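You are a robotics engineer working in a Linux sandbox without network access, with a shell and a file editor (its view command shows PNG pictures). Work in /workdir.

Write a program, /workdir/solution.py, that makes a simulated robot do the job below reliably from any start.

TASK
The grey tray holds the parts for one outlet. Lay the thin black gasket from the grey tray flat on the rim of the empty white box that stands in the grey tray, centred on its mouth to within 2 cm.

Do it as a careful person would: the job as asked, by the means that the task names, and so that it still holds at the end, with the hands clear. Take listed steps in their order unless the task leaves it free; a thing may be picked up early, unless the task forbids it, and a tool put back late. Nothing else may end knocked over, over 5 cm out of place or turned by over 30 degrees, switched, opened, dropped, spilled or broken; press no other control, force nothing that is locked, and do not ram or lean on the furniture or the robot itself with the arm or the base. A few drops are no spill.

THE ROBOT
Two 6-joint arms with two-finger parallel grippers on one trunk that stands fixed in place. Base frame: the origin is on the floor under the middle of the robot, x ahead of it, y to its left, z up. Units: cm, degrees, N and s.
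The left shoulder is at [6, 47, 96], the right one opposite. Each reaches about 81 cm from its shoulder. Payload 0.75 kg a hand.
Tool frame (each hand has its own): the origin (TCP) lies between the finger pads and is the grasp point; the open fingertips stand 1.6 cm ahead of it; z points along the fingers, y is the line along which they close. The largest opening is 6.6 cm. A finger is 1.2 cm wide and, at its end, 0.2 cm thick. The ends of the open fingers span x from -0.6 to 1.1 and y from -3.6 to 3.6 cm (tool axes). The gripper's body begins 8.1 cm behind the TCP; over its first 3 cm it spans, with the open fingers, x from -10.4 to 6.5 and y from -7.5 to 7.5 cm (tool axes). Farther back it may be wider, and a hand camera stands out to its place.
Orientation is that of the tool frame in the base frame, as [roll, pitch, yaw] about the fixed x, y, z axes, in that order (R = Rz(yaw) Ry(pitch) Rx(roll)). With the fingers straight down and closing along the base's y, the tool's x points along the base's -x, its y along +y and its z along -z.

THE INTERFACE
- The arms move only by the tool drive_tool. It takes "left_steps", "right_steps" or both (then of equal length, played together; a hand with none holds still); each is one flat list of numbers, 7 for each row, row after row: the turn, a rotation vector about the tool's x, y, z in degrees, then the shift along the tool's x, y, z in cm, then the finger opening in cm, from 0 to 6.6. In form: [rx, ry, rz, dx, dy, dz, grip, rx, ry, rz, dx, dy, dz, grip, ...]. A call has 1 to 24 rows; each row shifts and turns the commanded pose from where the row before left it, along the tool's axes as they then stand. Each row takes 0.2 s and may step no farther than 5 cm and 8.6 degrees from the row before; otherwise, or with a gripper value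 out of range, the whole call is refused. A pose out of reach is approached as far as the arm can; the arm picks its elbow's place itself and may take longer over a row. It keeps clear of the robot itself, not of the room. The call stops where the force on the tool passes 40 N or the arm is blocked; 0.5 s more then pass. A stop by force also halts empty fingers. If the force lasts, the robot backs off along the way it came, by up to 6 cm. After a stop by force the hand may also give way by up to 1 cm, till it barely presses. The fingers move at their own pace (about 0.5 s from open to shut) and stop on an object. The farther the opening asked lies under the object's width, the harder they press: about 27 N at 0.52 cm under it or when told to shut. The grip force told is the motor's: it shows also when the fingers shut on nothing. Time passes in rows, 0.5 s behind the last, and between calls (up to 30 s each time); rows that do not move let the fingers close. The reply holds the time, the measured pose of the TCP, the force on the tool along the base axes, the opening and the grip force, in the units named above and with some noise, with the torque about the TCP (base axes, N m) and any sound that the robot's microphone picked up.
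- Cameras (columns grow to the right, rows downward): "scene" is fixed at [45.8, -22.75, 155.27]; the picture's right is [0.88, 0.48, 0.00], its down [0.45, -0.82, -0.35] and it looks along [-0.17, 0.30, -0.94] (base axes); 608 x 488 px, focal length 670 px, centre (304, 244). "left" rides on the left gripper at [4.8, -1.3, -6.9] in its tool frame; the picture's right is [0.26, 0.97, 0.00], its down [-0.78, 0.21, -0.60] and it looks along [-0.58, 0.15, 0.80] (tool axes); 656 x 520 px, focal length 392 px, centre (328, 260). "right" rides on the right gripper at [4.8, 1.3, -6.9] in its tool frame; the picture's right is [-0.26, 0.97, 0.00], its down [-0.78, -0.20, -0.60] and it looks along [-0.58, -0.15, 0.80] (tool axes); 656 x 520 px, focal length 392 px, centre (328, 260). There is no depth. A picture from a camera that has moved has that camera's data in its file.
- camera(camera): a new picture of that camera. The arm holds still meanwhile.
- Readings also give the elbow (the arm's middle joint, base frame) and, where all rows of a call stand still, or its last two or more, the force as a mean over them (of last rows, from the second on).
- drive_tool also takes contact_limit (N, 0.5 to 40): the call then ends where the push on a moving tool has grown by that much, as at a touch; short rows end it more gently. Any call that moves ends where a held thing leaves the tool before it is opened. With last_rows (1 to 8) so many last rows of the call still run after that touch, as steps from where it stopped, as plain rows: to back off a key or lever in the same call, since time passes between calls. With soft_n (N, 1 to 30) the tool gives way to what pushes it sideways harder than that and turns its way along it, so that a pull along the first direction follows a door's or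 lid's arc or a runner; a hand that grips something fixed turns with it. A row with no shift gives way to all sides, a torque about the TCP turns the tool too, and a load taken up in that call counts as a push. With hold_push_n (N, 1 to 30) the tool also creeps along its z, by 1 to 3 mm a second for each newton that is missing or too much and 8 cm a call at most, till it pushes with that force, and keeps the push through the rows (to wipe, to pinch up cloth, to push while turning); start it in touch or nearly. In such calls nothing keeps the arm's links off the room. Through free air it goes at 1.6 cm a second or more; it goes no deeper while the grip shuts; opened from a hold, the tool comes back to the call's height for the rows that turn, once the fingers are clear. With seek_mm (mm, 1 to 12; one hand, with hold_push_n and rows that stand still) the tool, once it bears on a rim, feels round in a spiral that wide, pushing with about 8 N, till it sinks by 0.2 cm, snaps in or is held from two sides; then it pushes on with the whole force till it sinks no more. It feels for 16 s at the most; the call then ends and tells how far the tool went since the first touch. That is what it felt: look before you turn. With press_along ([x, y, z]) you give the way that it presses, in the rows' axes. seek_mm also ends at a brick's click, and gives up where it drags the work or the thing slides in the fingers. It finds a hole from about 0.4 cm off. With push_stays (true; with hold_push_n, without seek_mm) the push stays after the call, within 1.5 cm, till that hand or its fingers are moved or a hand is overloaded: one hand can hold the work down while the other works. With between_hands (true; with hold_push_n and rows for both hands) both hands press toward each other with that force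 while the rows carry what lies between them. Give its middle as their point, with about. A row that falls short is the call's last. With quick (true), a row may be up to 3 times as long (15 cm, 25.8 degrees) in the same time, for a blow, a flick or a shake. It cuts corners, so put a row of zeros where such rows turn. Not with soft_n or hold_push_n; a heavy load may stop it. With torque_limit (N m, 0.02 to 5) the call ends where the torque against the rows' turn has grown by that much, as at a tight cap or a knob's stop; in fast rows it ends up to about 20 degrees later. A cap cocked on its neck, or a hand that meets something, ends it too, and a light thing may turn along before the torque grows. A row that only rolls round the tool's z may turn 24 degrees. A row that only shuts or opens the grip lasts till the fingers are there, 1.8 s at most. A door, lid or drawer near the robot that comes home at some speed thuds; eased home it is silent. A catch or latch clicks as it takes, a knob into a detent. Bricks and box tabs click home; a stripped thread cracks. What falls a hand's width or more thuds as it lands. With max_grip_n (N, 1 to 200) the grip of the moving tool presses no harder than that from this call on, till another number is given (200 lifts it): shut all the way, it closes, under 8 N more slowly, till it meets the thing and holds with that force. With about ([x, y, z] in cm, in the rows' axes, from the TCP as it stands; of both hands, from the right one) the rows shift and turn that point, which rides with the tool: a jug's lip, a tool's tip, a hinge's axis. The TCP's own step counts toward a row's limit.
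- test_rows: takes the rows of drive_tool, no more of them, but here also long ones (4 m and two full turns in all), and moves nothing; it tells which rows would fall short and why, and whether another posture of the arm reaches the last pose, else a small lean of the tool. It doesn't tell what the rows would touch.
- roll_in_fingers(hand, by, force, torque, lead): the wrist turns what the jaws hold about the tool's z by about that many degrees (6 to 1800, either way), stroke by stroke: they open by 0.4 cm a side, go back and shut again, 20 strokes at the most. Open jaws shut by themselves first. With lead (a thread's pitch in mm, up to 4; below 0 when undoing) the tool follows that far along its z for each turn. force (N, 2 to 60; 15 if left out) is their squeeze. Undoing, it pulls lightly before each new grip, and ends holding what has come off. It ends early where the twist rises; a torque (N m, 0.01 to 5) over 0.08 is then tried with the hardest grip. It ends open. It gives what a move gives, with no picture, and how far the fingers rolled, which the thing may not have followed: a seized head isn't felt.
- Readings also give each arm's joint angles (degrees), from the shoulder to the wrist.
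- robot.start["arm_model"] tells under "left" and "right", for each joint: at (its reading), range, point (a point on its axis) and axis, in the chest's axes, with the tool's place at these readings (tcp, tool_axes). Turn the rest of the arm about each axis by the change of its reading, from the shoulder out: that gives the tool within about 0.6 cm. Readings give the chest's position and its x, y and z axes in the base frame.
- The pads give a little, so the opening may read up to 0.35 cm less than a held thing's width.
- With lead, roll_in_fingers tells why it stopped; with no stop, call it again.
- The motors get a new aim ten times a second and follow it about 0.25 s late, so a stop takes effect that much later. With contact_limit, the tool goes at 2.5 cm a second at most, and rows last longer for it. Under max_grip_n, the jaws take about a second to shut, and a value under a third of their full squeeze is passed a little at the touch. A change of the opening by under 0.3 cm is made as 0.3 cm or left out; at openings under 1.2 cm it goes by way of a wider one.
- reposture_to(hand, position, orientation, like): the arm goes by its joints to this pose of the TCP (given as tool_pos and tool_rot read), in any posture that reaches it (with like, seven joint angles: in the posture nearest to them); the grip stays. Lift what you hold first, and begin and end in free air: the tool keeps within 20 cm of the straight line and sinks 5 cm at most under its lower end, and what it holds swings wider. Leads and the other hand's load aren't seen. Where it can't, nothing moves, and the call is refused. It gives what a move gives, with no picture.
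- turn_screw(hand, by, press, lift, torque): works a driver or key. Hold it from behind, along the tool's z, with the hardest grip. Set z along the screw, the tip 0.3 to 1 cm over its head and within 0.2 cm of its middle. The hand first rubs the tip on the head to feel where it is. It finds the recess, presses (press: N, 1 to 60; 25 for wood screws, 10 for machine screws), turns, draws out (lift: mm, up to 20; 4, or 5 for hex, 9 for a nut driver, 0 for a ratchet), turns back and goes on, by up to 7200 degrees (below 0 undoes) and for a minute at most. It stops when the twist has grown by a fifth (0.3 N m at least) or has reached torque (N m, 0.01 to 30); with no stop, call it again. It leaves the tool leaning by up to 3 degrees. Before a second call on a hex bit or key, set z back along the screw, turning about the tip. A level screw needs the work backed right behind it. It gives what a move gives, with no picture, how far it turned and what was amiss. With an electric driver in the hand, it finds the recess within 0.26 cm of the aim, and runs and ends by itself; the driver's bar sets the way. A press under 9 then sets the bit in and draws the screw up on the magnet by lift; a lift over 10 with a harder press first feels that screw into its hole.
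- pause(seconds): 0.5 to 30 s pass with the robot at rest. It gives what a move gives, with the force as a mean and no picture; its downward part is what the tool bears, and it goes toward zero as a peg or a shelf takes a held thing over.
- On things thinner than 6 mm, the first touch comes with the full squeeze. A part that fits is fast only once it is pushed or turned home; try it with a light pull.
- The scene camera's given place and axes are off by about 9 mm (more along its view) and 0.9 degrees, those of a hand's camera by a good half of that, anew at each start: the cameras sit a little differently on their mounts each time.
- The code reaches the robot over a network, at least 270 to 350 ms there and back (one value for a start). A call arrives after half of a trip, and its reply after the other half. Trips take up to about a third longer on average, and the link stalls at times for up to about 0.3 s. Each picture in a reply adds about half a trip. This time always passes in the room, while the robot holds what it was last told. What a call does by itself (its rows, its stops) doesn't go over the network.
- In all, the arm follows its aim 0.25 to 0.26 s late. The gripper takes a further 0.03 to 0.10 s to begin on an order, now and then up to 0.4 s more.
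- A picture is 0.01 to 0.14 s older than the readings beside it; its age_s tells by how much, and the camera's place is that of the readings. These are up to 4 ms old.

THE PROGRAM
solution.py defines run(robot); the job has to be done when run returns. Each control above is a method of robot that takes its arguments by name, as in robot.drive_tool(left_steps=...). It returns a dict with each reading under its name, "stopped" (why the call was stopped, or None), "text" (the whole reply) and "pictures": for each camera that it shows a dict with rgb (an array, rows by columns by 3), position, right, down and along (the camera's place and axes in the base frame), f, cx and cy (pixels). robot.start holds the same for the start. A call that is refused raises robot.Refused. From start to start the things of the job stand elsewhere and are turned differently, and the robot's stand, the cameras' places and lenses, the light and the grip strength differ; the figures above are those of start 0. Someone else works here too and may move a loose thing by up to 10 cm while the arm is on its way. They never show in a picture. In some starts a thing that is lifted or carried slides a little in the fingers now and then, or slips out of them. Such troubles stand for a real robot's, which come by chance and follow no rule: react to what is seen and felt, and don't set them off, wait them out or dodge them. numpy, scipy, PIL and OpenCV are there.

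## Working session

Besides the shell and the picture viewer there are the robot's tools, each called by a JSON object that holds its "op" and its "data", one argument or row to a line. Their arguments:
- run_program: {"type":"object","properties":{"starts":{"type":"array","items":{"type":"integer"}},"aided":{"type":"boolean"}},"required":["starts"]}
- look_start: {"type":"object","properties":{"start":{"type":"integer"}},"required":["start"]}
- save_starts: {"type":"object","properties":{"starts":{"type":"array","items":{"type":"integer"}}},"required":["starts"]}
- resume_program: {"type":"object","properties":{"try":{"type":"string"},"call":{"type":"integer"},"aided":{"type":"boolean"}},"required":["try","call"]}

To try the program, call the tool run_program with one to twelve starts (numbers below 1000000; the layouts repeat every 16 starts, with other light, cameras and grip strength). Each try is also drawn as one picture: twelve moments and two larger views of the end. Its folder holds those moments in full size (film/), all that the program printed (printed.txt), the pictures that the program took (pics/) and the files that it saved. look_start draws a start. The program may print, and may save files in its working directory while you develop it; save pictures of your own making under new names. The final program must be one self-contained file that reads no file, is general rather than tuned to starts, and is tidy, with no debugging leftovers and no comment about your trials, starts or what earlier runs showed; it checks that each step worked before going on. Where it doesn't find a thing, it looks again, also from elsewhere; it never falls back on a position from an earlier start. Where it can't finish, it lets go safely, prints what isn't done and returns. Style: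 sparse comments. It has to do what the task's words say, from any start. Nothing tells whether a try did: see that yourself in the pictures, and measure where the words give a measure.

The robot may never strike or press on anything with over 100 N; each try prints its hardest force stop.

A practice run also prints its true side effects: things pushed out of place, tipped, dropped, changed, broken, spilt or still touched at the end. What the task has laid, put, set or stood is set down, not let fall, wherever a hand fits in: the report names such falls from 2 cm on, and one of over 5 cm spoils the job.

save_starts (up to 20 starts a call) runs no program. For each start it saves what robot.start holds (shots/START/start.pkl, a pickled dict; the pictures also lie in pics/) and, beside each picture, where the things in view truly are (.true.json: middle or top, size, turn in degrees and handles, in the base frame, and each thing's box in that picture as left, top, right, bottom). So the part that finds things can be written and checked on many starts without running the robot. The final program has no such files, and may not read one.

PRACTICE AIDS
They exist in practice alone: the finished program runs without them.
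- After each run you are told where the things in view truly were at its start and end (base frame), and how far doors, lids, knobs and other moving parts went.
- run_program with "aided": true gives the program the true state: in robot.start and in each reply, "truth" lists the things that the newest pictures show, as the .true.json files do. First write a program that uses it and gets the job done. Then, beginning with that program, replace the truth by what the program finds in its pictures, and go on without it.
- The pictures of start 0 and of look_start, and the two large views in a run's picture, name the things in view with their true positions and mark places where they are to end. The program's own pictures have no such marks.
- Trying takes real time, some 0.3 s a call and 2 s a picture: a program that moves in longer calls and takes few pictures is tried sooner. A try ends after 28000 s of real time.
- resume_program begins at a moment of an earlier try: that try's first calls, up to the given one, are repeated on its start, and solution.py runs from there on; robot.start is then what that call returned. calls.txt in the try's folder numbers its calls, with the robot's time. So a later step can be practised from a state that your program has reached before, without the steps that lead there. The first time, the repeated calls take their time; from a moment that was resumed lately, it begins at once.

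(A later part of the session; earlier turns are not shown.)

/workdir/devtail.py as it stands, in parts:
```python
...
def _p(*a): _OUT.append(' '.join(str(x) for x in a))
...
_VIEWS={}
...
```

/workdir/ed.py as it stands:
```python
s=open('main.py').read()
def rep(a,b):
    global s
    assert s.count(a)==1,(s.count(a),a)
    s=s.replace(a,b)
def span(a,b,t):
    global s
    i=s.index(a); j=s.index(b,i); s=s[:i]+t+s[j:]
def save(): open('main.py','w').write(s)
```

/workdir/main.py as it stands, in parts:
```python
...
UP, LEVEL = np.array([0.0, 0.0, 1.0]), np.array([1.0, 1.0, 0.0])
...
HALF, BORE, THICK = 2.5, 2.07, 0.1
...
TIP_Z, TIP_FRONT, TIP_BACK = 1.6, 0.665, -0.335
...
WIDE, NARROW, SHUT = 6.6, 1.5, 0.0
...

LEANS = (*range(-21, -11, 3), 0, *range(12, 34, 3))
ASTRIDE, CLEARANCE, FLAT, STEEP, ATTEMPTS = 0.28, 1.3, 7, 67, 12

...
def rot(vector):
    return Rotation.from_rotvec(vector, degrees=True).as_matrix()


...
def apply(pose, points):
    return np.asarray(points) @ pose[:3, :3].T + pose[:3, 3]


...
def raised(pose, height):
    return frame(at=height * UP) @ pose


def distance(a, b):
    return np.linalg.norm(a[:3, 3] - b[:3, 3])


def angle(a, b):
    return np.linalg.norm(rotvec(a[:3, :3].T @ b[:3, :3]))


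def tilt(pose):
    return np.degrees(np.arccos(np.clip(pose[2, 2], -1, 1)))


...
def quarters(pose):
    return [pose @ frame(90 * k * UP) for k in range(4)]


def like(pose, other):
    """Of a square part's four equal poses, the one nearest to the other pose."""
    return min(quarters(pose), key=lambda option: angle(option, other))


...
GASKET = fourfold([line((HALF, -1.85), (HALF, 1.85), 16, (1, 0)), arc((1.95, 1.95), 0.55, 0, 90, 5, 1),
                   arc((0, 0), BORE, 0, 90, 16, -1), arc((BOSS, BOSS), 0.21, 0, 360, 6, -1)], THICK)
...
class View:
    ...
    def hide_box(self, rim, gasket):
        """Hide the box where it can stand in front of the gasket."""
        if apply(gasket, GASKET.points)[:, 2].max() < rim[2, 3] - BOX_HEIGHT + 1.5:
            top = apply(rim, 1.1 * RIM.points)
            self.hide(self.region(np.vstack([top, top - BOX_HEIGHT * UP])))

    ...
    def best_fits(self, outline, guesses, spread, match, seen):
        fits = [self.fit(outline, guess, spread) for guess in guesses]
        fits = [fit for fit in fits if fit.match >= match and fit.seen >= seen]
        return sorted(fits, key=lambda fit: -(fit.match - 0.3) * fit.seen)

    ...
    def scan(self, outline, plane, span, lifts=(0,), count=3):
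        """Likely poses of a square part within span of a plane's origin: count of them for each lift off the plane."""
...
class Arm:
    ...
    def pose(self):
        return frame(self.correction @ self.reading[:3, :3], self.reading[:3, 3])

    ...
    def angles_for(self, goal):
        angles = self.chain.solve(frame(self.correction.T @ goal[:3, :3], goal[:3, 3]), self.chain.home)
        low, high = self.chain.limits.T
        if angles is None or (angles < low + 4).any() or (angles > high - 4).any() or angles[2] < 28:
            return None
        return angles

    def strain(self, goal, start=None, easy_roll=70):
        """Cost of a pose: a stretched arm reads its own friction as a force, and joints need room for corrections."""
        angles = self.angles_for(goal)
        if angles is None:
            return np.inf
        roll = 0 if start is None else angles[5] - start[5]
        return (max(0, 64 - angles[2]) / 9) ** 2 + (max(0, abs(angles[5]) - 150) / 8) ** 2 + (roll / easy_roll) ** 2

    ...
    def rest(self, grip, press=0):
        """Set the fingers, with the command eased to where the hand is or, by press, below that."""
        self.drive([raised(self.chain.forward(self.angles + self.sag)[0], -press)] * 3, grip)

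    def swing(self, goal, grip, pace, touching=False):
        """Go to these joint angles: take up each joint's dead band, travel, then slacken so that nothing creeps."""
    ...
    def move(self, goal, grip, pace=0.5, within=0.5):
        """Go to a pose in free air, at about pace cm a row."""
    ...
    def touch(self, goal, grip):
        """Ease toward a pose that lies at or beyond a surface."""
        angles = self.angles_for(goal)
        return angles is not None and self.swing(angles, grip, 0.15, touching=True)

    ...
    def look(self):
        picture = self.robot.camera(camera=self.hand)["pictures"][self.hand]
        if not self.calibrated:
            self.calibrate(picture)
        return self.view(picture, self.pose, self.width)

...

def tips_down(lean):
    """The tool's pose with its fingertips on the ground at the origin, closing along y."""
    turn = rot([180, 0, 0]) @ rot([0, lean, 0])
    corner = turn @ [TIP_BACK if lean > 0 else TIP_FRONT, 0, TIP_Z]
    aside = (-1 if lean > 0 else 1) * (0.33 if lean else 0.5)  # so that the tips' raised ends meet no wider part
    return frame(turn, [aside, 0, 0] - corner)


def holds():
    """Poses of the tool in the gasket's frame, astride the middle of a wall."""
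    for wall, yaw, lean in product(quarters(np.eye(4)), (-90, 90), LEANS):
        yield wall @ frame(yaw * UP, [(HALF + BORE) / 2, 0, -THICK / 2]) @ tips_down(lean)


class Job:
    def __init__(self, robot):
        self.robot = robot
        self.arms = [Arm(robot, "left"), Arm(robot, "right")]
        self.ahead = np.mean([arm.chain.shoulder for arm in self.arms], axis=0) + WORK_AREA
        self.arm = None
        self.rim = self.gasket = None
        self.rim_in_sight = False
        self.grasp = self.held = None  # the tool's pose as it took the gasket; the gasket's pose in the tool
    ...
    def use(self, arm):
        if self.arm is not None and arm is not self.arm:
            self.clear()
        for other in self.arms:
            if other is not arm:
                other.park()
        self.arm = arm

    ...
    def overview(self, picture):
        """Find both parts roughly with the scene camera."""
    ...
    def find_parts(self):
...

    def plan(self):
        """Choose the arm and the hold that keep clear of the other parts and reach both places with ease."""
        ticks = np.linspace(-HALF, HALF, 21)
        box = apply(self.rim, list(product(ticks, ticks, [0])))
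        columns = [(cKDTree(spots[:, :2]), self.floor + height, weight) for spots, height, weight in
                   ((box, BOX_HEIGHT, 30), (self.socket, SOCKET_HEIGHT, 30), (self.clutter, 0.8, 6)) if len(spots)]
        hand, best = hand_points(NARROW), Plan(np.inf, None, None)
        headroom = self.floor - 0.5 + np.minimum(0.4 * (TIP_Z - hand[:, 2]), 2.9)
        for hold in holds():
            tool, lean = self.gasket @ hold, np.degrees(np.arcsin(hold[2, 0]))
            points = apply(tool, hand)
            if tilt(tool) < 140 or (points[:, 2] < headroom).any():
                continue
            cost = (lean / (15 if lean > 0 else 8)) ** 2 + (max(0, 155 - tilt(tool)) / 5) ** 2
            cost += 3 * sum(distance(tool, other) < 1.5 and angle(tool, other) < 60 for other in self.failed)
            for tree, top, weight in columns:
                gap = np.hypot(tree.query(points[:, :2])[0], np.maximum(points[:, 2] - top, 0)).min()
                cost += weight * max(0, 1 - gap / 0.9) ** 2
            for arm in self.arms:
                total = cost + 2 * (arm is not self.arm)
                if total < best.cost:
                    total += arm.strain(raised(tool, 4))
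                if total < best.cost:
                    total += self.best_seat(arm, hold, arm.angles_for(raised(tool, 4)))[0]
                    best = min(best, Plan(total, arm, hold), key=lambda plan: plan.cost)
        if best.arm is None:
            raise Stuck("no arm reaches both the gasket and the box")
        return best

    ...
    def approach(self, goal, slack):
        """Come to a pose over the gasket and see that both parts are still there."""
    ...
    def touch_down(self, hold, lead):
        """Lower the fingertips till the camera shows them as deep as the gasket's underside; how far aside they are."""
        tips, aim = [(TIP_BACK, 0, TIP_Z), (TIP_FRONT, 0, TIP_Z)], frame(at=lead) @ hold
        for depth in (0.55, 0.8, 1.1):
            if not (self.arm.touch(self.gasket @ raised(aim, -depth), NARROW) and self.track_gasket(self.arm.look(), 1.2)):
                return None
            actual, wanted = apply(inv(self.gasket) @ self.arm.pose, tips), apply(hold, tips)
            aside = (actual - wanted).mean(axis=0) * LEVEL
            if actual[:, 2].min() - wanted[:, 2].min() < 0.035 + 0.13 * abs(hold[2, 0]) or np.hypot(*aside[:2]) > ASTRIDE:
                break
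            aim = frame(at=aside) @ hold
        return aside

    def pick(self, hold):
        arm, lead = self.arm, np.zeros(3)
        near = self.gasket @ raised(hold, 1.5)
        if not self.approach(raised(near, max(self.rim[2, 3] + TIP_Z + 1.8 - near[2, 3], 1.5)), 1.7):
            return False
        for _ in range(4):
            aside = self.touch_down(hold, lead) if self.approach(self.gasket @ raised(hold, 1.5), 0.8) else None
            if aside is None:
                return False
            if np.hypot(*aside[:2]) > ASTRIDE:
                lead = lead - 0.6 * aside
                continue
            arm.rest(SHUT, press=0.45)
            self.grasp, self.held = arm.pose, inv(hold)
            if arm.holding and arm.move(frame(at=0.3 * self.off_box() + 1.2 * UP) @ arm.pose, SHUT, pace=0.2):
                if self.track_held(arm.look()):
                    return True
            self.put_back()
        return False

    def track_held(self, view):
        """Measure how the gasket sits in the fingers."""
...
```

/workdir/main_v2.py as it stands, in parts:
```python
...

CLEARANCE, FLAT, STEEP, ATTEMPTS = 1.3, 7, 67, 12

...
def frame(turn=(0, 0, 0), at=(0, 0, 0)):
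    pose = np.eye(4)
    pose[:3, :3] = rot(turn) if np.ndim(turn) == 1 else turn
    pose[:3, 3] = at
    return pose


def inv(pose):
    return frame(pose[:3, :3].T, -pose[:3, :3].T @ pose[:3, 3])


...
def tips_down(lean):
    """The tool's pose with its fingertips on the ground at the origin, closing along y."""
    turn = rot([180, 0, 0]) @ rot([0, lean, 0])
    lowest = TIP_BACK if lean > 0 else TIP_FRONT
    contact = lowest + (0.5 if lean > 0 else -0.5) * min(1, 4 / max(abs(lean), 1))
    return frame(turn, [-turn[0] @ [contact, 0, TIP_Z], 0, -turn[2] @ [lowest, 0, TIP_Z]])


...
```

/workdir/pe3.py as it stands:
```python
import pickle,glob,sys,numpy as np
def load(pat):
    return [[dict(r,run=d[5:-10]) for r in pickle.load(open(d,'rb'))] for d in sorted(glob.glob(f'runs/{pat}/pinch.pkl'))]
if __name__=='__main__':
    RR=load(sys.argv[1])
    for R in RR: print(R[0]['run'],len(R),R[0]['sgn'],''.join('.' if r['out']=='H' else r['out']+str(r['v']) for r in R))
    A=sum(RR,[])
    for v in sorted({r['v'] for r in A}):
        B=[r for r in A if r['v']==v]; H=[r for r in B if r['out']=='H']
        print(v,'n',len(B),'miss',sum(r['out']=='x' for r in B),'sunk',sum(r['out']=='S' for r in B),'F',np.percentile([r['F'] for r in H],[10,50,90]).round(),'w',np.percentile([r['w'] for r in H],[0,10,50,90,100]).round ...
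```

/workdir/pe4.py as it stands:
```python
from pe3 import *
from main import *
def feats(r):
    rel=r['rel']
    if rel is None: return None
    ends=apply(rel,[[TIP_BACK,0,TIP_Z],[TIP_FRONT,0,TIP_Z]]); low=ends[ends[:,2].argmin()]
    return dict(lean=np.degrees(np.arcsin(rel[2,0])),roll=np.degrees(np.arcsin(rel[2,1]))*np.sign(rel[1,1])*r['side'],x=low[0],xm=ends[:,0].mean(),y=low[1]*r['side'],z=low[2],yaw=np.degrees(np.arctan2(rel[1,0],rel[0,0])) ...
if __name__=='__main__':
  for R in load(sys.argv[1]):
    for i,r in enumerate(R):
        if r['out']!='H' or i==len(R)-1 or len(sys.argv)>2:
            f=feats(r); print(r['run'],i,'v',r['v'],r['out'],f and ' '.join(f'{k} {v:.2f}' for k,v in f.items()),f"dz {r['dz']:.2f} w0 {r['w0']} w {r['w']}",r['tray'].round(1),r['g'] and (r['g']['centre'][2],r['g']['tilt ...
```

```bash
cd /workdir && python - <<'E'
from pe4 import *
import main_v2 as m2
rows=[]
for R in load('012_*'):
  for r in R:
    if r['out']!='H' or r['rel'] is None or not r['ok']: continue
    f=feats(r); hold=inv(r['held0']); base=hold@inv(frame(at=[r['off'],0,0])@m2.tips_down(r['lean']))
    g=feats(dict(r,rel=inv(base)@inv(r['held'])))
    rows.append((abs(f['lean'])>6,r['v']%2,f['x'] if abs(f['lean'])>6 else f['xm'],f,g,r))
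rows.sort(key=lambda t:t[:3])
for L,v,x,f,g,r in rows[::1]:
    if v==0: print(int(L),f"x {x:.2f}->{g['x'] if L else g['xm']:.2f} lean {f['lean']:.1f}->{g['lean']:.1f} roll {g['roll']:.1f} yaw {g['yaw']:.1f} y {g['y']:.2f} z {f['z']:.2f}->{g['z']:.2f} w {r['w']} dz {r['dz']:.2f}")
E
python - <<'E'
import pickle
L=pickle.load(open('/workdir/runs/013_start6/log.pkl','rb'))
for i in (88,89,90,95,96,97,102,103,104):
    r=L[i][2]; print(i,L[i][0],r.get('right_grip_width'),r.get('right_grip_force'),r.get('right_force'),r.get('right_tool_pos'))
E
```

```text
0 x -0.22->-0.20 lean -0.8->-2.5 roll -2.7 yaw -6.7 y -0.05 z 0.04->-0.12 w 0.47 dz -0.01
0 x -0.17->-0.00 lean -0.4->-0.3 roll -3.6 yaw -0.5 y 0.00 z 0.03->-0.12 w 0.4 dz 0.04
0 x -0.15->-0.20 lean 0.2->-1.9 roll -5.1 yaw 3.4 y -0.00 z -0.01->-0.22 w 0.45 dz 0.02
0 x -0.14->-0.17 lean -1.4->-2.1 roll -3.6 yaw -5.5 y -0.06 z -0.02->-0.37 w 0.46 dz 0.03
0 x -0.13->0.10 lean -0.0->-0.4 roll -4.8 yaw 2.0 y 0.02 z -0.01->-0.25 w 0.42 dz 0.02
0 x -0.11->-0.01 lean 1.6->1.3 roll -2.2 yaw -0.6 y 0.03 z 0.02->-0.10 w 0.42 dz 0.01
0 x -0.10->0.13 lean 0.0->0.4 roll -4.2 yaw 2.6 y -0.02 z 0.01->-0.23 w 0.44 dz 0.01
0 x -0.08->0.07 lean -1.5->-1.8 roll -2.5 yaw 1.4 y 0.03 z 0.01->-0.12 w 0.42 dz 0.04
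0 x -0.04->0.05 lean -1.4->-1.6 roll -2.6 yaw 0.7 y 0.02 z 0.02->-0.02 w 0.4 dz 0.03
0 x -0.04->-0.06 lean 0.3->-0.9 roll -2.0 yaw 1.6 y 0.02 z -0.03->-0.08 w 0.41 dz 0.01
0 x -0.03->0.12 lean -2.3->-2.2 roll -3.2 yaw 3.1 y 0.03 z 0.02->-0.12 w 0.44 dz 0.03
0 x -0.02->0.06 lean 2.4->2.2 roll -1.8 yaw 1.3 y 0.01 z -0.01->-0.09 w 0.4 dz 0.02
0 x 0.00->0.02 lean 2.2->2.1 roll -0.4 yaw -0.2 y 0.03 z -0.02->-0.14 w 0.42 dz 0.02
0 x 0.00->0.01 lean 0.4->0.2 roll -1.3 yaw 0.0 y 0.03 z -0.01->-0.00 w 0.4 dz 0.00
0 x 0.00->0.15 lean 0.5->0.2 roll -3.7 yaw 3.3 y -0.01 z 0.00->-0.20 w 0.46 dz 0.03
0 x 0.01->0.01 lean -1.6->-2.1 roll -3.6 yaw -0.0 y 0.01 z -0.01->-0.11 w 0.39 dz 0.06
0 x 0.02->0.00 lean 2.4->2.3 roll -4.0 yaw 0.1 y 0.03 z -0.01->-0.14 w 0.4 dz -0.01
0 x 0.02->0.03 lean -2.1->-2.1 roll -1.0 yaw -0.4 y 0.04 z -0.01->-0.11 w 0.41 dz 0.02
0 x 0.03->0.02 lean -2.3->-2.5 roll -0.1 yaw 0.2 y 0.03 z -0.01->-0.07 w 0.4 dz 0.00
0 x 0.04->-0.03 lean -3.2->-3.4 roll -1.5 yaw -1.1 y 0.01 z -0.01->-0.08 w 0.42 dz 0.02
0 x 0.05->-0.01 lean -0.5->-0.4 roll -2.8 yaw -0.7 y 0.00 z 0.01->-0.09 w 0.4 dz 0.01
0 x 0.06->0.09 lean 0.7->2.0 roll -6.9 yaw -1.8 y -0.02 z -0.01->-0.24 w 0.39 dz -0.02
0 x 0.11->0.02 lean -0.3->-0.4 roll -1.3 yaw 0.1 y 0.03 z -0.00->-0.08 w 0.4 dz 0.02
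0 x 0.11->-0.01 lean 1.5->1.6 roll -0.1 yaw -0.6 y 0.04 z -0.01->-0.11 w 0.42 dz 0.02
0 x 0.13->0.01 lean -1.9->-1.9 roll -0.7 yaw 0.0 y 0.04 z 0.07->-0.01 w 0.38 dz 0.01
0 x 0.14->-0.00 lean -0.8->-1.9 roll 1.4 yaw -0.2 y 0.03 z -0.01->-0.19 w 0.4 dz 0.02
0 x 0.22->0.19 lean -2.6->-3.0 roll -1.6 yaw 4.3 y 0.06 z -0.01->-0.11 w 0.47 dz 0.00
0 x 0.26->-0.01 lean 1.5->1.2 roll -6.0 yaw -1.0 y 0.00 z 0.00->-0.23 w 0.4 dz 0.02
1 x -0.74->-0.27 lean 17.6->16.7 roll 0.1 yaw -0.1 y -0.05 z 0.05->0.14 w 0.29 dz 0.03
1 x -0.49->-0.27 lean 18.4->18.0 roll -1.7 yaw 0.1 y 0.00 z 0.02->0.11 w 0.28 dz 0.02
1 x -0.42->-0.26 lean 17.1->16.9 roll -0.1 yaw -0.2 y -0.04 z 0.06->0.14 w 0.29 dz 0.04
1 x -0.40->-0.30 lean 17.1->17.1 roll 0.4 yaw -1.9 y -0.03 z 0.04->0.02 w 0.3 dz -0.02
1 x -0.37->-0.27 lean 17.9->17.4 roll 0.1 yaw -0.3 y -0.05 z 0.04->0.17 w 0.29 dz 0.03
1 x -0.35->-0.17 lean 17.6->17.3 roll 2.3 yaw 0.4 y -0.03 z 0.04->-0.04 w 0.3 dz 0.02
1 x -0.35->-0.27 lean 17.4->16.4 roll -0.4 yaw -0.1 y -0.05 z 0.05->0.12 w 0.29 dz 0.02
1 x -0.15->-0.17 lean 18.4->19.1 roll 1.7 yaw 1.2 y -0.01 z 0.01->-0.15 w 0.29 dz 0.03
1 x -0.14->-0.22 lean 17.5->17.3 roll -3.7 yaw 1.7 y -0.04 z 0.03->0.03 w 0.29 dz -0.01
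1 x -0.06->-0.06 lean 17.1->17.0 roll 2.5 yaw 0.8 y -0.05 z 0.04->0.02 w 0.3 dz 0.09
1 x -0.03->-0.03 lean 16.8->16.4 roll -2.9 yaw 1.0 y -0.04 z 0.11->0.13 w 0.29 dz -0.01
1 x 0.00->-0.00 lean 17.3->16.9 roll 0.2 yaw 0.2 y -0.06 z 0.06->0.20 w 0.29 dz 0.02
1 x 0.04->0.04 lean 17.1->16.4 roll -0.7 yaw 0.5 y -0.04 z 0.04->0.14 w 0.29 dz 0.05
1 x 0.08->0.03 lean 18.7->19.5 roll -0.7 yaw -0.1 y -0.01 z 0.01->-0.07 w 0.29 dz 0.04
1 x 0.13->0.14 lean 16.7->16.5 roll 0.8 yaw 0.2 y -0.04 z 0.06->0.10 w 0.29 dz 0.02
1 x 0.16->0.14 lean 17.7->17.1 roll 0.4 yaw 0.3 y -0.05 z 0.06->0.13 w 0.29 dz 0.00
1 x 0.16->0.14 lean 17.9->17.6 roll -0.0 yaw 0.8 y -0.05 z 0.04->0.14 w 0.29 dz 0.00
1 x 0.19->0.19 lean 17.2->17.2 roll 0.6 yaw -0.0 y -0.05 z 0.08->0.14 w 0.29 dz 0.02
1 x 0.20->0.17 lean 17.7->16.9 roll -0.5 yaw 0.4 y -0.06 z 0.04->0.19 w 0.29 dz 0.03
1 x 0.24->0.21 lean 17.5->17.2 roll 0.1 yaw -0.1 y -0.05 z 0.04->0.14 w 0.29 dz 0.03
1 x 0.29->0.24 lean 17.3->16.6 roll 0.5 yaw -0.1 y -0.03 z 0.04->0.12 w 0.29 dz 0.01
1 x 0.31->0.26 lean 17.1->16.6 roll 0.8 yaw -0.1 y -0.04 z 0.03->0.11 w 0.29 dz 0.04
1 x 0.36->0.35 lean 17.6->17.7 roll 0.6 yaw -0.0 y -0.06 z 0.05->0.24 w 0.29 dz 0.04
88 camera None None None None
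89 drive_tool 0.26 33.2 [-3.5, -2.6, 2.0] [41.58, -9.44, 80.31]
90 drive_tool 1.48 0.0 [-4.1, -3.8, -0.9] [41.58, -9.38, 80.4]
95 camera None None None None
96 drive_tool 0.26 33.3 [4.1, 4.6, 1.1] [41.81, -9.35, 80.25]
97 drive_tool 1.48 0.0 [4.8, 6.0, -0.7] [41.79, -9.31, 80.25]
102 camera None None None None
103 drive_tool 0.41 0.5 [1.8, 2.7, 0.4] [41.86, -9.22, 80.31]
104 drive_tool 0.29 33.0 [2.9, 1.6, -4.1] [41.76, -9.39, 81.33]
```

```bash
cd /workdir && python - <<'E'
from pe4 import *
import main_v2 as m2
rows=[]
for R in load('012_*'):
  for r in R:
    if r['out']!='H' or r['rel'] is None or not r['ok']: continue
    f=feats(r); hold=inv(r['held0']); base=hold@inv(frame(at=[r['off'],0,0])@m2.tips_down(r['lean']))
    g=feats(dict(r,rel=inv(base)@inv(r['held'])))
    rows.append((abs(f['lean'])>6,r['v']%2,f['x'] if abs(f['lean'])>6 else f['xm'],f,g,r))
rows.sort(key=lambda t:t[:3])
for L,v,x,f,g,r in rows[::1]:
    if v==1: print(int(L),r['run'][4:],f"x {x:.2f}->{g['x'] if L else g['xm']:.2f} roll {g['roll']:.1f} yaw {g['yaw']:.1f} z {f['z']:.2f}->{g['z']:.2f} w {r['w']} F {r['F']}")
print([ (r['run'][9:],round(g['z'],2)) for L,v,x,f,g,r in rows if L and v==0])
E
```

```text
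0 start5 x -0.32->-0.17 roll -3.1 yaw -3.7 z 0.05->-0.15 w 0.49 F 14.7
0 start5 x -0.21->0.00 roll -4.7 yaw 0.5 z 0.00->-0.25 w 0.44 F 11.5
0 start5 x -0.21->0.00 roll 0.5 yaw -0.1 z 0.07->0.00 w 0.44 F 11.7
0 start28 x -0.14->-0.16 roll -5.3 yaw 4.8 z 0.02->-0.16 w 0.46 F 14.3
0 start5 x -0.12->-0.01 roll -3.2 yaw -0.8 z 0.02->-0.07 w 0.44 F 11.3
0 start28 x -0.12->-0.14 roll -4.8 yaw 3.9 z -0.01->-0.22 w 0.47 F 17.5
0 start28 x -0.08->-0.05 roll -7.0 yaw 2.5 z -0.03->-0.09 w 0.44 F 14.3
0 start5 x -0.07->0.15 roll -4.1 yaw 4.1 z -0.00->-0.32 w 0.47 F 14.8
0 start5 x 0.03->0.06 roll -0.5 yaw 1.5 z 0.01->-0.08 w 0.46 F 11.9
0 start5 x 0.03->0.02 roll 0.3 yaw 0.2 z 0.02->0.06 w 0.44 F 12.1
0 start5 x 0.04->-0.09 roll -4.2 yaw -2.8 z -0.01->-0.14 w 0.46 F 14.6
0 start6 x 0.04->-0.04 roll -2.0 yaw 1.6 z -0.02->-0.15 w 0.46 F 11.0
0 start5 x 0.06->-0.07 roll -4.5 yaw -2.4 z -0.00->-0.14 w 0.46 F 11.6
0 start5 x 0.09->-0.17 roll -3.7 yaw -4.3 z 0.00->-0.32 w 0.49 F 15.4
0 start5 x 0.11->-0.05 roll -2.0 yaw -1.8 z -0.01->-0.17 w 0.46 F 12.0
0 start5 x 0.11->0.03 roll -1.6 yaw 0.8 z -0.00->-0.09 w 0.44 F 11.8
0 start5 x 0.15->-0.00 roll -3.2 yaw -0.8 z 0.02->-0.07 w 0.44 F 12.3
0 start24 x 0.17->0.08 roll -1.7 yaw 1.8 z -0.03->-0.11 w 0.48 F 8.8
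0 start5 x 0.17->0.04 roll -4.8 yaw 0.6 z 0.00->-0.14 w 0.44 F 12.6
0 start28 x 0.20->0.19 roll -6.2 yaw -5.5 z -0.03->-0.20 w 0.46 F 17.2
0 start5 x 0.22->0.08 roll -4.8 yaw 1.9 z 0.01->-0.10 w 0.46 F 12.0
0 start6 x 0.23->0.04 roll -4.0 yaw -0.9 z -0.02->-0.20 w 0.43 F 10.8
0 start5 x 0.25->-0.01 roll -5.9 yaw -0.3 z -0.00->-0.23 w 0.42 F 12.2
0 start5 x 0.25->0.04 roll -4.3 yaw 0.8 z -0.00->-0.20 w 0.44 F 11.6
0 start5 x 0.26->-0.00 roll -7.7 yaw -0.2 z -0.00->-0.22 w 0.42 F 11.9
0 start5 x 0.26->0.03 roll -5.5 yaw 0.7 z -0.00->-0.23 w 0.42 F 11.3
1 start5 x -0.63->-0.24 roll -0.3 yaw 0.0 z 0.03->0.13 w 0.34 F 10.2
1 start5 x -0.35->-0.26 roll 0.2 yaw -0.3 z 0.10->0.18 w 0.32 F 10.2
1 start5 x -0.30->-0.20 roll 0.6 yaw 0.4 z 0.02->0.01 w 0.34 F 9.5
1 start5 x -0.30->-0.25 roll 0.8 yaw -0.4 z 0.02->0.03 w 0.34 F 9.5
1 start5 x -0.21->-0.23 roll 2.0 yaw -0.2 z 0.05->-0.07 w 0.32 F 9.2
1 start5 x -0.17->-0.18 roll 0.4 yaw 0.4 z 0.04->0.05 w 0.34 F 10.2
1 start5 x -0.16->-0.23 roll -2.8 yaw 4.2 z 0.04->-0.34 w 0.47 F 17.3
1 start5 x -0.09->-0.11 roll 0.5 yaw -0.1 z 0.04->0.06 w 0.34 F 9.4
1 start5 x -0.06->-0.09 roll -0.6 yaw 0.7 z 0.04->0.03 w 0.34 F 9.7
1 start6 x -0.02->-0.07 roll -4.0 yaw -0.9 z 0.03->-0.00 w 0.35 F 9.6
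1 start5 x 0.02->-0.05 roll -0.1 yaw 0.2 z 0.05->0.13 w 0.34 F 9.5
1 start5 x 0.11->0.07 roll -0.1 yaw 0.3 z 0.06->0.13 w 0.34 F 9.9
1 start5 x 0.13->0.08 roll 0.0 yaw 0.2 z 0.06->0.15 w 0.34 F 9.7
1 start5 x 0.13->0.03 roll -0.1 yaw 0.6 z 0.04->0.08 w 0.34 F 9.9
1 start5 x 0.20->0.11 roll -0.1 yaw 0.1 z 0.03->0.11 w 0.34 F 9.7
1 start6 x 0.26->0.24 roll -1.0 yaw -0.2 z 0.06->0.09 w 0.32 F 8.6
1 start5 x 0.31->0.30 roll 0.9 yaw -0.1 z 0.06->0.12 w 0.32 F 9.9
1 start5 x 0.33->0.27 roll 0.5 yaw -0.0 z 0.03->0.15 w 0.32 F 9.6
1 start5 x 0.40->0.24 roll 0.3 yaw 0.2 z 0.05->0.22 w 0.32 F 9.6
[('5', np.float64(0.14)), ('24', np.float64(0.11)), ('5', np.float64(0.14)), ('5', np.float64(0.02)), ('5', np.float64(0.17)), ('5', np.float64(-0.04)), ('5', np.float64(0.12)), ('6', np.float64(-0.15)), ('5', np.float64(0.03)), ('5', np.float64(0.02)), ('5', np.float64(0.13)), ('5', np.float64(0.2)), ('5', np.float64(0.14)), ('6', np.float64(-0.07)), ('5', np.float64(0.1)), ('5', np.float64(0.13)), ('5', np.float64(0.14)), ('5', np.float64(0.14)), ('5', np.float64(0.19)), ('5', np.float64(0.14)), ('5', np.float64(0.12)), ('5', np.float64(0.11)), ('5', np.float64(0.24))]
```

```bash
cd /workdir && python - <<'E'
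from ed import *
span("def tips_down(lean):","def holds():",'''def tips_down(lean):
    """The tool's pose, closing along y, with the lowest stretch of its fingertips on the ground at the origin."""
    turn = rot([180, 0, 0]) @ rot([0, lean, 0])
    lowest = TIP_BACK if lean > 0 else TIP_FRONT
    contact = lowest + (0.5 if lean > 0 else -0.5) * min(1, 4 / max(abs(lean), 1))
    return frame(turn, [-turn[0] @ [contact, 0, TIP_Z], 0, -turn[2] @ [lowest, 0, TIP_Z]])


''')
rep("LEANS = (*range(-21, -11, 3), 0, *range(12, 34, 3))","LEANS = (-21, -18, -15, 0, 15, 18, 21, 24, 27, 30, 33)")
rep("cost = (lean / (15 if lean > 0 else 8)) ** 2 + (max(0, 155 - tilt(tool)) / 5) ** 2\n","cost = 3 * (abs(lean) > 1) + (lean / (15 if lean > 0 else 8)) ** 2 + (max(0, 155 - tilt(tool)) / 5) ** 2\n")
rep("total = cost + 2 * (arm is not self.arm)\n","total = cost + 2 * (arm is not self.arm) + 100 * max(0, self.hidden(tool @ arm.mount) - 0.1) ** 2\n")
rep('''    def plan(self):''','''    def hidden(self, camera):
        """The share of the gasket that the box hides from a camera."""
        points, eye = apply(inv(self.rim) @ self.gasket, GASKET.points), apply(inv(self.rim), camera[:3, 3])
        crossings = eye + (points - eye) * eye[2] / (eye[2] - points[:, 2:])
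        return np.mean((points[:, 2] < -1) & (np.abs(crossings).max(axis=1) < 1.1 * HALF))

    def plan(self):''')
rep("""            if actual[:, 2].min() - wanted[:, 2].min() < 0.035 + 0.13 * abs(hold[2, 0]) or np.hypot(*aside[:2]) > ASTRIDE:""","""            if actual[:, 2].min() - wanted[:, 2].min() < 0.02 + 0.14 * abs(hold[2, 0]) or not astride(hold, aside):""")
rep("if np.hypot(*aside[:2]) > ASTRIDE:","if not astride(hold, aside):")
rep("ASTRIDE, CLEARANCE, FLAT, STEEP, ATTEMPTS = 0.28, 1.3, 7, 67, 12","CLEARANCE, FLAT, STEEP, ATTEMPTS = 1.3, 7, 67, 12")
rep('''class Job:''','''def astride(hold, aside):
    """Whether fingers that stand so far aside of a hold still have the wall's narrow middle between them."""
    return abs(aside @ hold[:3, 0]) < 0.2 and abs(aside @ hold[:3, 1]) < 0.33


class Job:''')
save()
E
ls shots | tr '\n' ' '; cat > t_plan.py <<'E'
import pickle,json,glob,sys
import main
from main import *
class Rb: pass
L0=main.LEANS
for n in range(16):
    r=Rb(); r.start=pickle.load(open(f'shots/{n}/start.pkl','rb')); j=Job(r)
    T=json.load(open(glob.glob(f'shots/{n}/pics/*scene.true.json')[0])); T=T['things'] if isinstance(T,dict) else T
    P=lambda nm:[frame(x['yaw']*UP,x.get('centre',x.get('top'))) for x in T if x['name']==nm and x.get('centre',x.get('top'))[0]<55][0]
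    j.overview(r.start['pictures']['scene']); d=P('gasket')[:3,3]-j.gasket[:3,3]; j.socket=j.socket+d; j.clutter=j.clutter+d
    j.gasket,j.rim=P('gasket'),P('socket box rim'); o=[]
    for L in((0,),[l for l in L0 if l>0],[l for l in L0 if l<0]):
        main.LEANS=L
        try:
            p=j.plan(); t=j.gasket@p.hold; q=p.arm.angles_for(raised(t,4))
            o.append(f'{p.arm.hand[0]} c{p.cost:5.1f} l{np.degrees(np.arcsin(p.hold[2,0])):3.0f} e{q[2]:.0f} r{q[5]:4.0f} h{j.hidden(t@p.arm.mount):.2f} x{np.round(t[:2,0]).astype(int)}')
        except Stuck: o.append('-'*38)
    print(f'{n:2}',j.gasket[:2,3],' | '.join(o))
E
python t_plan.py
```

```text
0 1 10 11 12 13 14 15 2 3 4 5 6 7 8 9  0 [47.7 -5.6] -------------------------------------- | r c 24.6 l 24 e72 r-111 h0.00 x[1 0] | r c 14.0 l-21 e59 r -53 h0.00 x[ 0 -1]
 1 [ 42.7 -10.6] r c  4.1 l  0 e66 r -41 h0.00 x[ 0 -1] | r c  7.6 l 18 e83 r 124 h0.00 x[0 1] | r c 10.1 l-15 e80 r -52 h0.00 x[ 0 -1]
 2 [42.7 -5.6] r c 14.9 l  0 e62 r -34 h0.00 x[ 0 -1] | r c  6.6 l 18 e82 r 134 h0.00 x[0 1] | r c  9.3 l-15 e79 r -43 h0.00 x[ 0 -1]
 3 [47.7 -5.6] -------------------------------------- | r c  7.2 l 21 e73 r 128 h0.00 x[0 1] | r c 11.3 l-18 e69 r -48 h0.00 x[ 0 -1]
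 4 [ 47.7 -10.6] r c  6.3 l  0 e64 r 139 h0.00 x[0 1] | r c  6.6 l 15 e79 r 128 h0.00 x[0 1] | r c  9.2 l-15 e78 r -52 h0.00 x[ 0 -1]
 5 [ 42.7 -10.6] r c  3.4 l  0 e77 r -37 h0.00 x[ 0 -1] | r c  6.8 l 15 e90 r 131 h0.00 x[0 1] | r c  8.7 l-15 e90 r -49 h0.00 x[ 0 -1]
 6 [ 42.7 -10.6] r c  2.0 l  0 e77 r 143 h0.00 x[0 1] | r c  6.0 l 15 e91 r 131 h0.00 x[0 1] | r c  8.5 l-15 e90 r -49 h0.00 x[ 0 -1]
 7 [42.7 -0.6] l c 11.1 l  0 e38 r 138 h0.00 x[ 0 -1] | l c  7.0 l 15 e60 r 130 h0.00 x[ 0 -1] | l c  9.5 l-15 e59 r -50 h0.16 x[0 1]
 8 [42.7 -0.6] l c 10.5 l  0 e38 r 138 h0.00 x[ 0 -1] | l c  6.2 l 15 e60 r 130 h0.00 x[ 0 -1] | l c 11.1 l-15 e59 r -50 h0.25 x[0 1]
 9 [42.7 -5.6] -------------------------------------- | r c 10.8 l 24 e83 r-104 h0.00 x[1 0] | r c 13.2 l-18 e71 r -49 h0.00 x[ 0 -1]
10 [47.7 -0.6] -------------------------------------- | r c 15.6 l 27 e66 r 128 h0.00 x[0 1] | l c 25.4 l-15 e40 r -52 h0.41 x[0 1]
11 [47.7 -0.6] -------------------------------------- | r c 18.1 l 24 e63 r 132 h0.00 x[0 1] | l c 29.1 l-15 e40 r -52 h0.46 x[0 1]
12 [42.7  4.4] l c  2.2 l  0 e61 r 135 h0.00 x[ 0 -1] | l c  9.3 l 15 e61 r 122 h0.00 x[ 0 -1] | l c 12.8 l-15 e60 r -57 h0.30 x[0 1]
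13 [42.7  9.4] l c  2.0 l  0 e76 r 131 h0.00 x[ 0 -1] | l c  6.0 l 15 e87 r 118 h0.00 x[ 0 -1] | l c  8.5 l-15 e86 r -62 h0.00 x[0 1]
14 [42.7 -0.6] l c 10.4 l  0 e38 r 138 h0.00 x[ 0 -1] | l c  6.2 l 15 e60 r 130 h0.00 x[ 0 -1] | l c  8.8 l-15 e59 r -50 h0.00 x[0 1]
15 [47.7 -5.6] -------------------------------------- | r c  9.3 l 24 e76 r 124 h0.00 x[0 1] | r c 15.1 l-21 e72 r -51 h0.00 x[ 0 -1]
```

```bash
cd /workdir && cat > dev_pinch4.py <<'E'

def _truth(name):
    for x in _LOG[::-1]:
        if x[0]=='camera':
            T=[t for t in x[2]['truth'] if t['name']==name and t.get('centre',t.get('top'))[0]<58]
            if T: return T[0]
def _slim():
    for k in sorted(_VIEWS)[:-6]: del _VIEWS[k]
    for x in _LOG[1:-20]: x[2].pop('pictures',None)
def _work(s):
    s.overview(s.robot.start["pictures"]["scene"]); s.use(s.plan().arm); s.find_parts(); p=s.plan()
    if p.arm is not s.arm: s.use(p.arm); s.find_parts(); p=s.plan()
    a=s.arm; g=np.random.default_rng(int(abs(s.rim[:3,3].sum())*1000)); R=[]
    bases=[w@frame(y*UP,[(HALF+BORE)/2,0,-THICK/2]) for w in quarters(np.eye(4)) for y in(-90,90)]
    base=min(bases,key=lambda b:distance(b@tips_down(0),p.hold)+angle(b@tips_down(0),p.hold)/20)
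    G0=s.gasket.copy(); R0=s.rim.copy(); T0=np.array(_truth('grey parts tray')['centre']); B0=np.array(_truth('socket box')['centre']); l0=np.degrees(np.arcsin(p.hold[2,0]))
    s.approach(raised(s.gasket@p.hold,5.8),1.7); lead=np.zeros(3)
    def see(span=5):
        v=a.look(); s.rim=frame(at=np.array(_truth('socket box')['centre'])-B0)@R0; v.hide_box(s.rim,s.gasket)
        f=v.best_fits(GASKET,v.scan(GASKET,s.gasket,span,count=2)+[s.gasket],(1,1,.4,1,1,8),.65,.25)
        return like(f[0].pose,G0) if f else None
    for i in range(_CYCLES):
        V=_VAR[i%len(_VAR)]; lean=l0 if l0<-1 else max(l0,V['lean']); grip=V['grip']
        hold=base@tips_down(lean)
        if a.strain(s.gasket@hold)>16: continue
        ok=False
        for k in range(3):
            a.move(s.gasket@raised(hold,1.5),NARROW,pace=.5,within=.35); G=see(7)
            if G is None: a.move(raised(a.pose,4),NARROW); G=see(9)
            if G is None: break
            ok=distance(G,s.gasket)<.8 and a.pose[2,3]<G[2,3]+4; s.gasket=G
            if ok: break
        t0=_truth('grey parts tray'); g0=_truth('gasket')
        if t0['centre'][2]>78.75: R[-1]['out']+='S'; _pk.dump(R,open('pinch.pkl','wb'))
        if not ok or t0['centre'][2]>78.75 or g0['tilt']>2: _p('END',ok,t0['centre'],g0['tilt']); break
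        n=_N[0]; aside=s.touch_down(hold,lead)
        r=dict(v=i%len(_VAR),out='lost' if aside is None else 'x' if astride(hold,aside) else 'aside',n=(_N[0]-n)//2,lean=lean,sgn=1,rel=inv(s.gasket@base)@a.pose,side=np.sign((inv(base))[1,3]),dz=0,w0=0,w=0,F=0,tray=np.zeros(3),g=None,q=a.angles,base=base); R.append(r)
        if aside is not None: lead=lead-.3*aside
        if r['out']!='x': continue
        z0=a.pose[2,3]; a.rest(grip,V['press']); L=_LOG[-1][2]; r.update(dz=a.pose[2,3]-z0,w0=a.width,F=L[a.hand+'_grip_force'],stop=L['stopped'])
        s.grasp,s.held=a.pose,inv(hold)
        a.swing(a.angles_for(raised(a.pose,1.2)),grip,0.2); F1=_LOG[-1][2][a.hand+'_grip_force']; ok=s.track_held(a.look()); t1=_truth('grey parts tray'); g1=_truth('gasket')
        dt=np.array(t1['centre'])-t0['centre']
        out='S' if dt[2]>.05 else 'H' if g1['centre'][2]>78.8 and a.width>grip+.06 else 'x'
        r.update(out=out,w=a.width,F1=F1,ok=ok,held=s.held,held0=inv(hold),tray=dt,g=g1)
        _pk.dump(R,open('pinch.pkl','wb'))
        if out=='S': a.rest(NARROW); break
        drift=(np.array(_truth('socket box')['centre'])-B0)*LEVEL
        if out=='H':
            s.gasket=frame(G0[:3,:3],np.r_[(G0[:3,3]+drift)[:2],s.gasket[2,3]]); q=a.angles_for(raised(s.gasket@hold,.5))
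            if q is not None: a.swing(q,grip,.3)
        s.held=None; a.rest(NARROW)
        if np.linalg.norm(drift)>1.2:
            c=frame(at=s.gasket[:3,3]-(s.gasket@base)[:3,3])@s.gasket@hold
            a.move(raised(a.pose,.8),NARROW); a.move(raised(c,1),NARROW); a.touch(raised(c,-.8),NARROW); a.touch(frame(at=-1.6*drift)@raised(c,-.8),NARROW); a.move(raised(a.pose,1.5),NARROW)
            s.gasket=frame(at=-drift)@s.gasket
        _slim()
    s.held=None
Job.work=_work
E
cat main.py devtail.py dev_pinch4.py > solution.py; echo "_CYCLES=110; _VAR=[dict(lean=l,grip=g,press=.45) for l in(15,27) for g in(0,.18)]" >> solution.py
```

```text
(no output)
```

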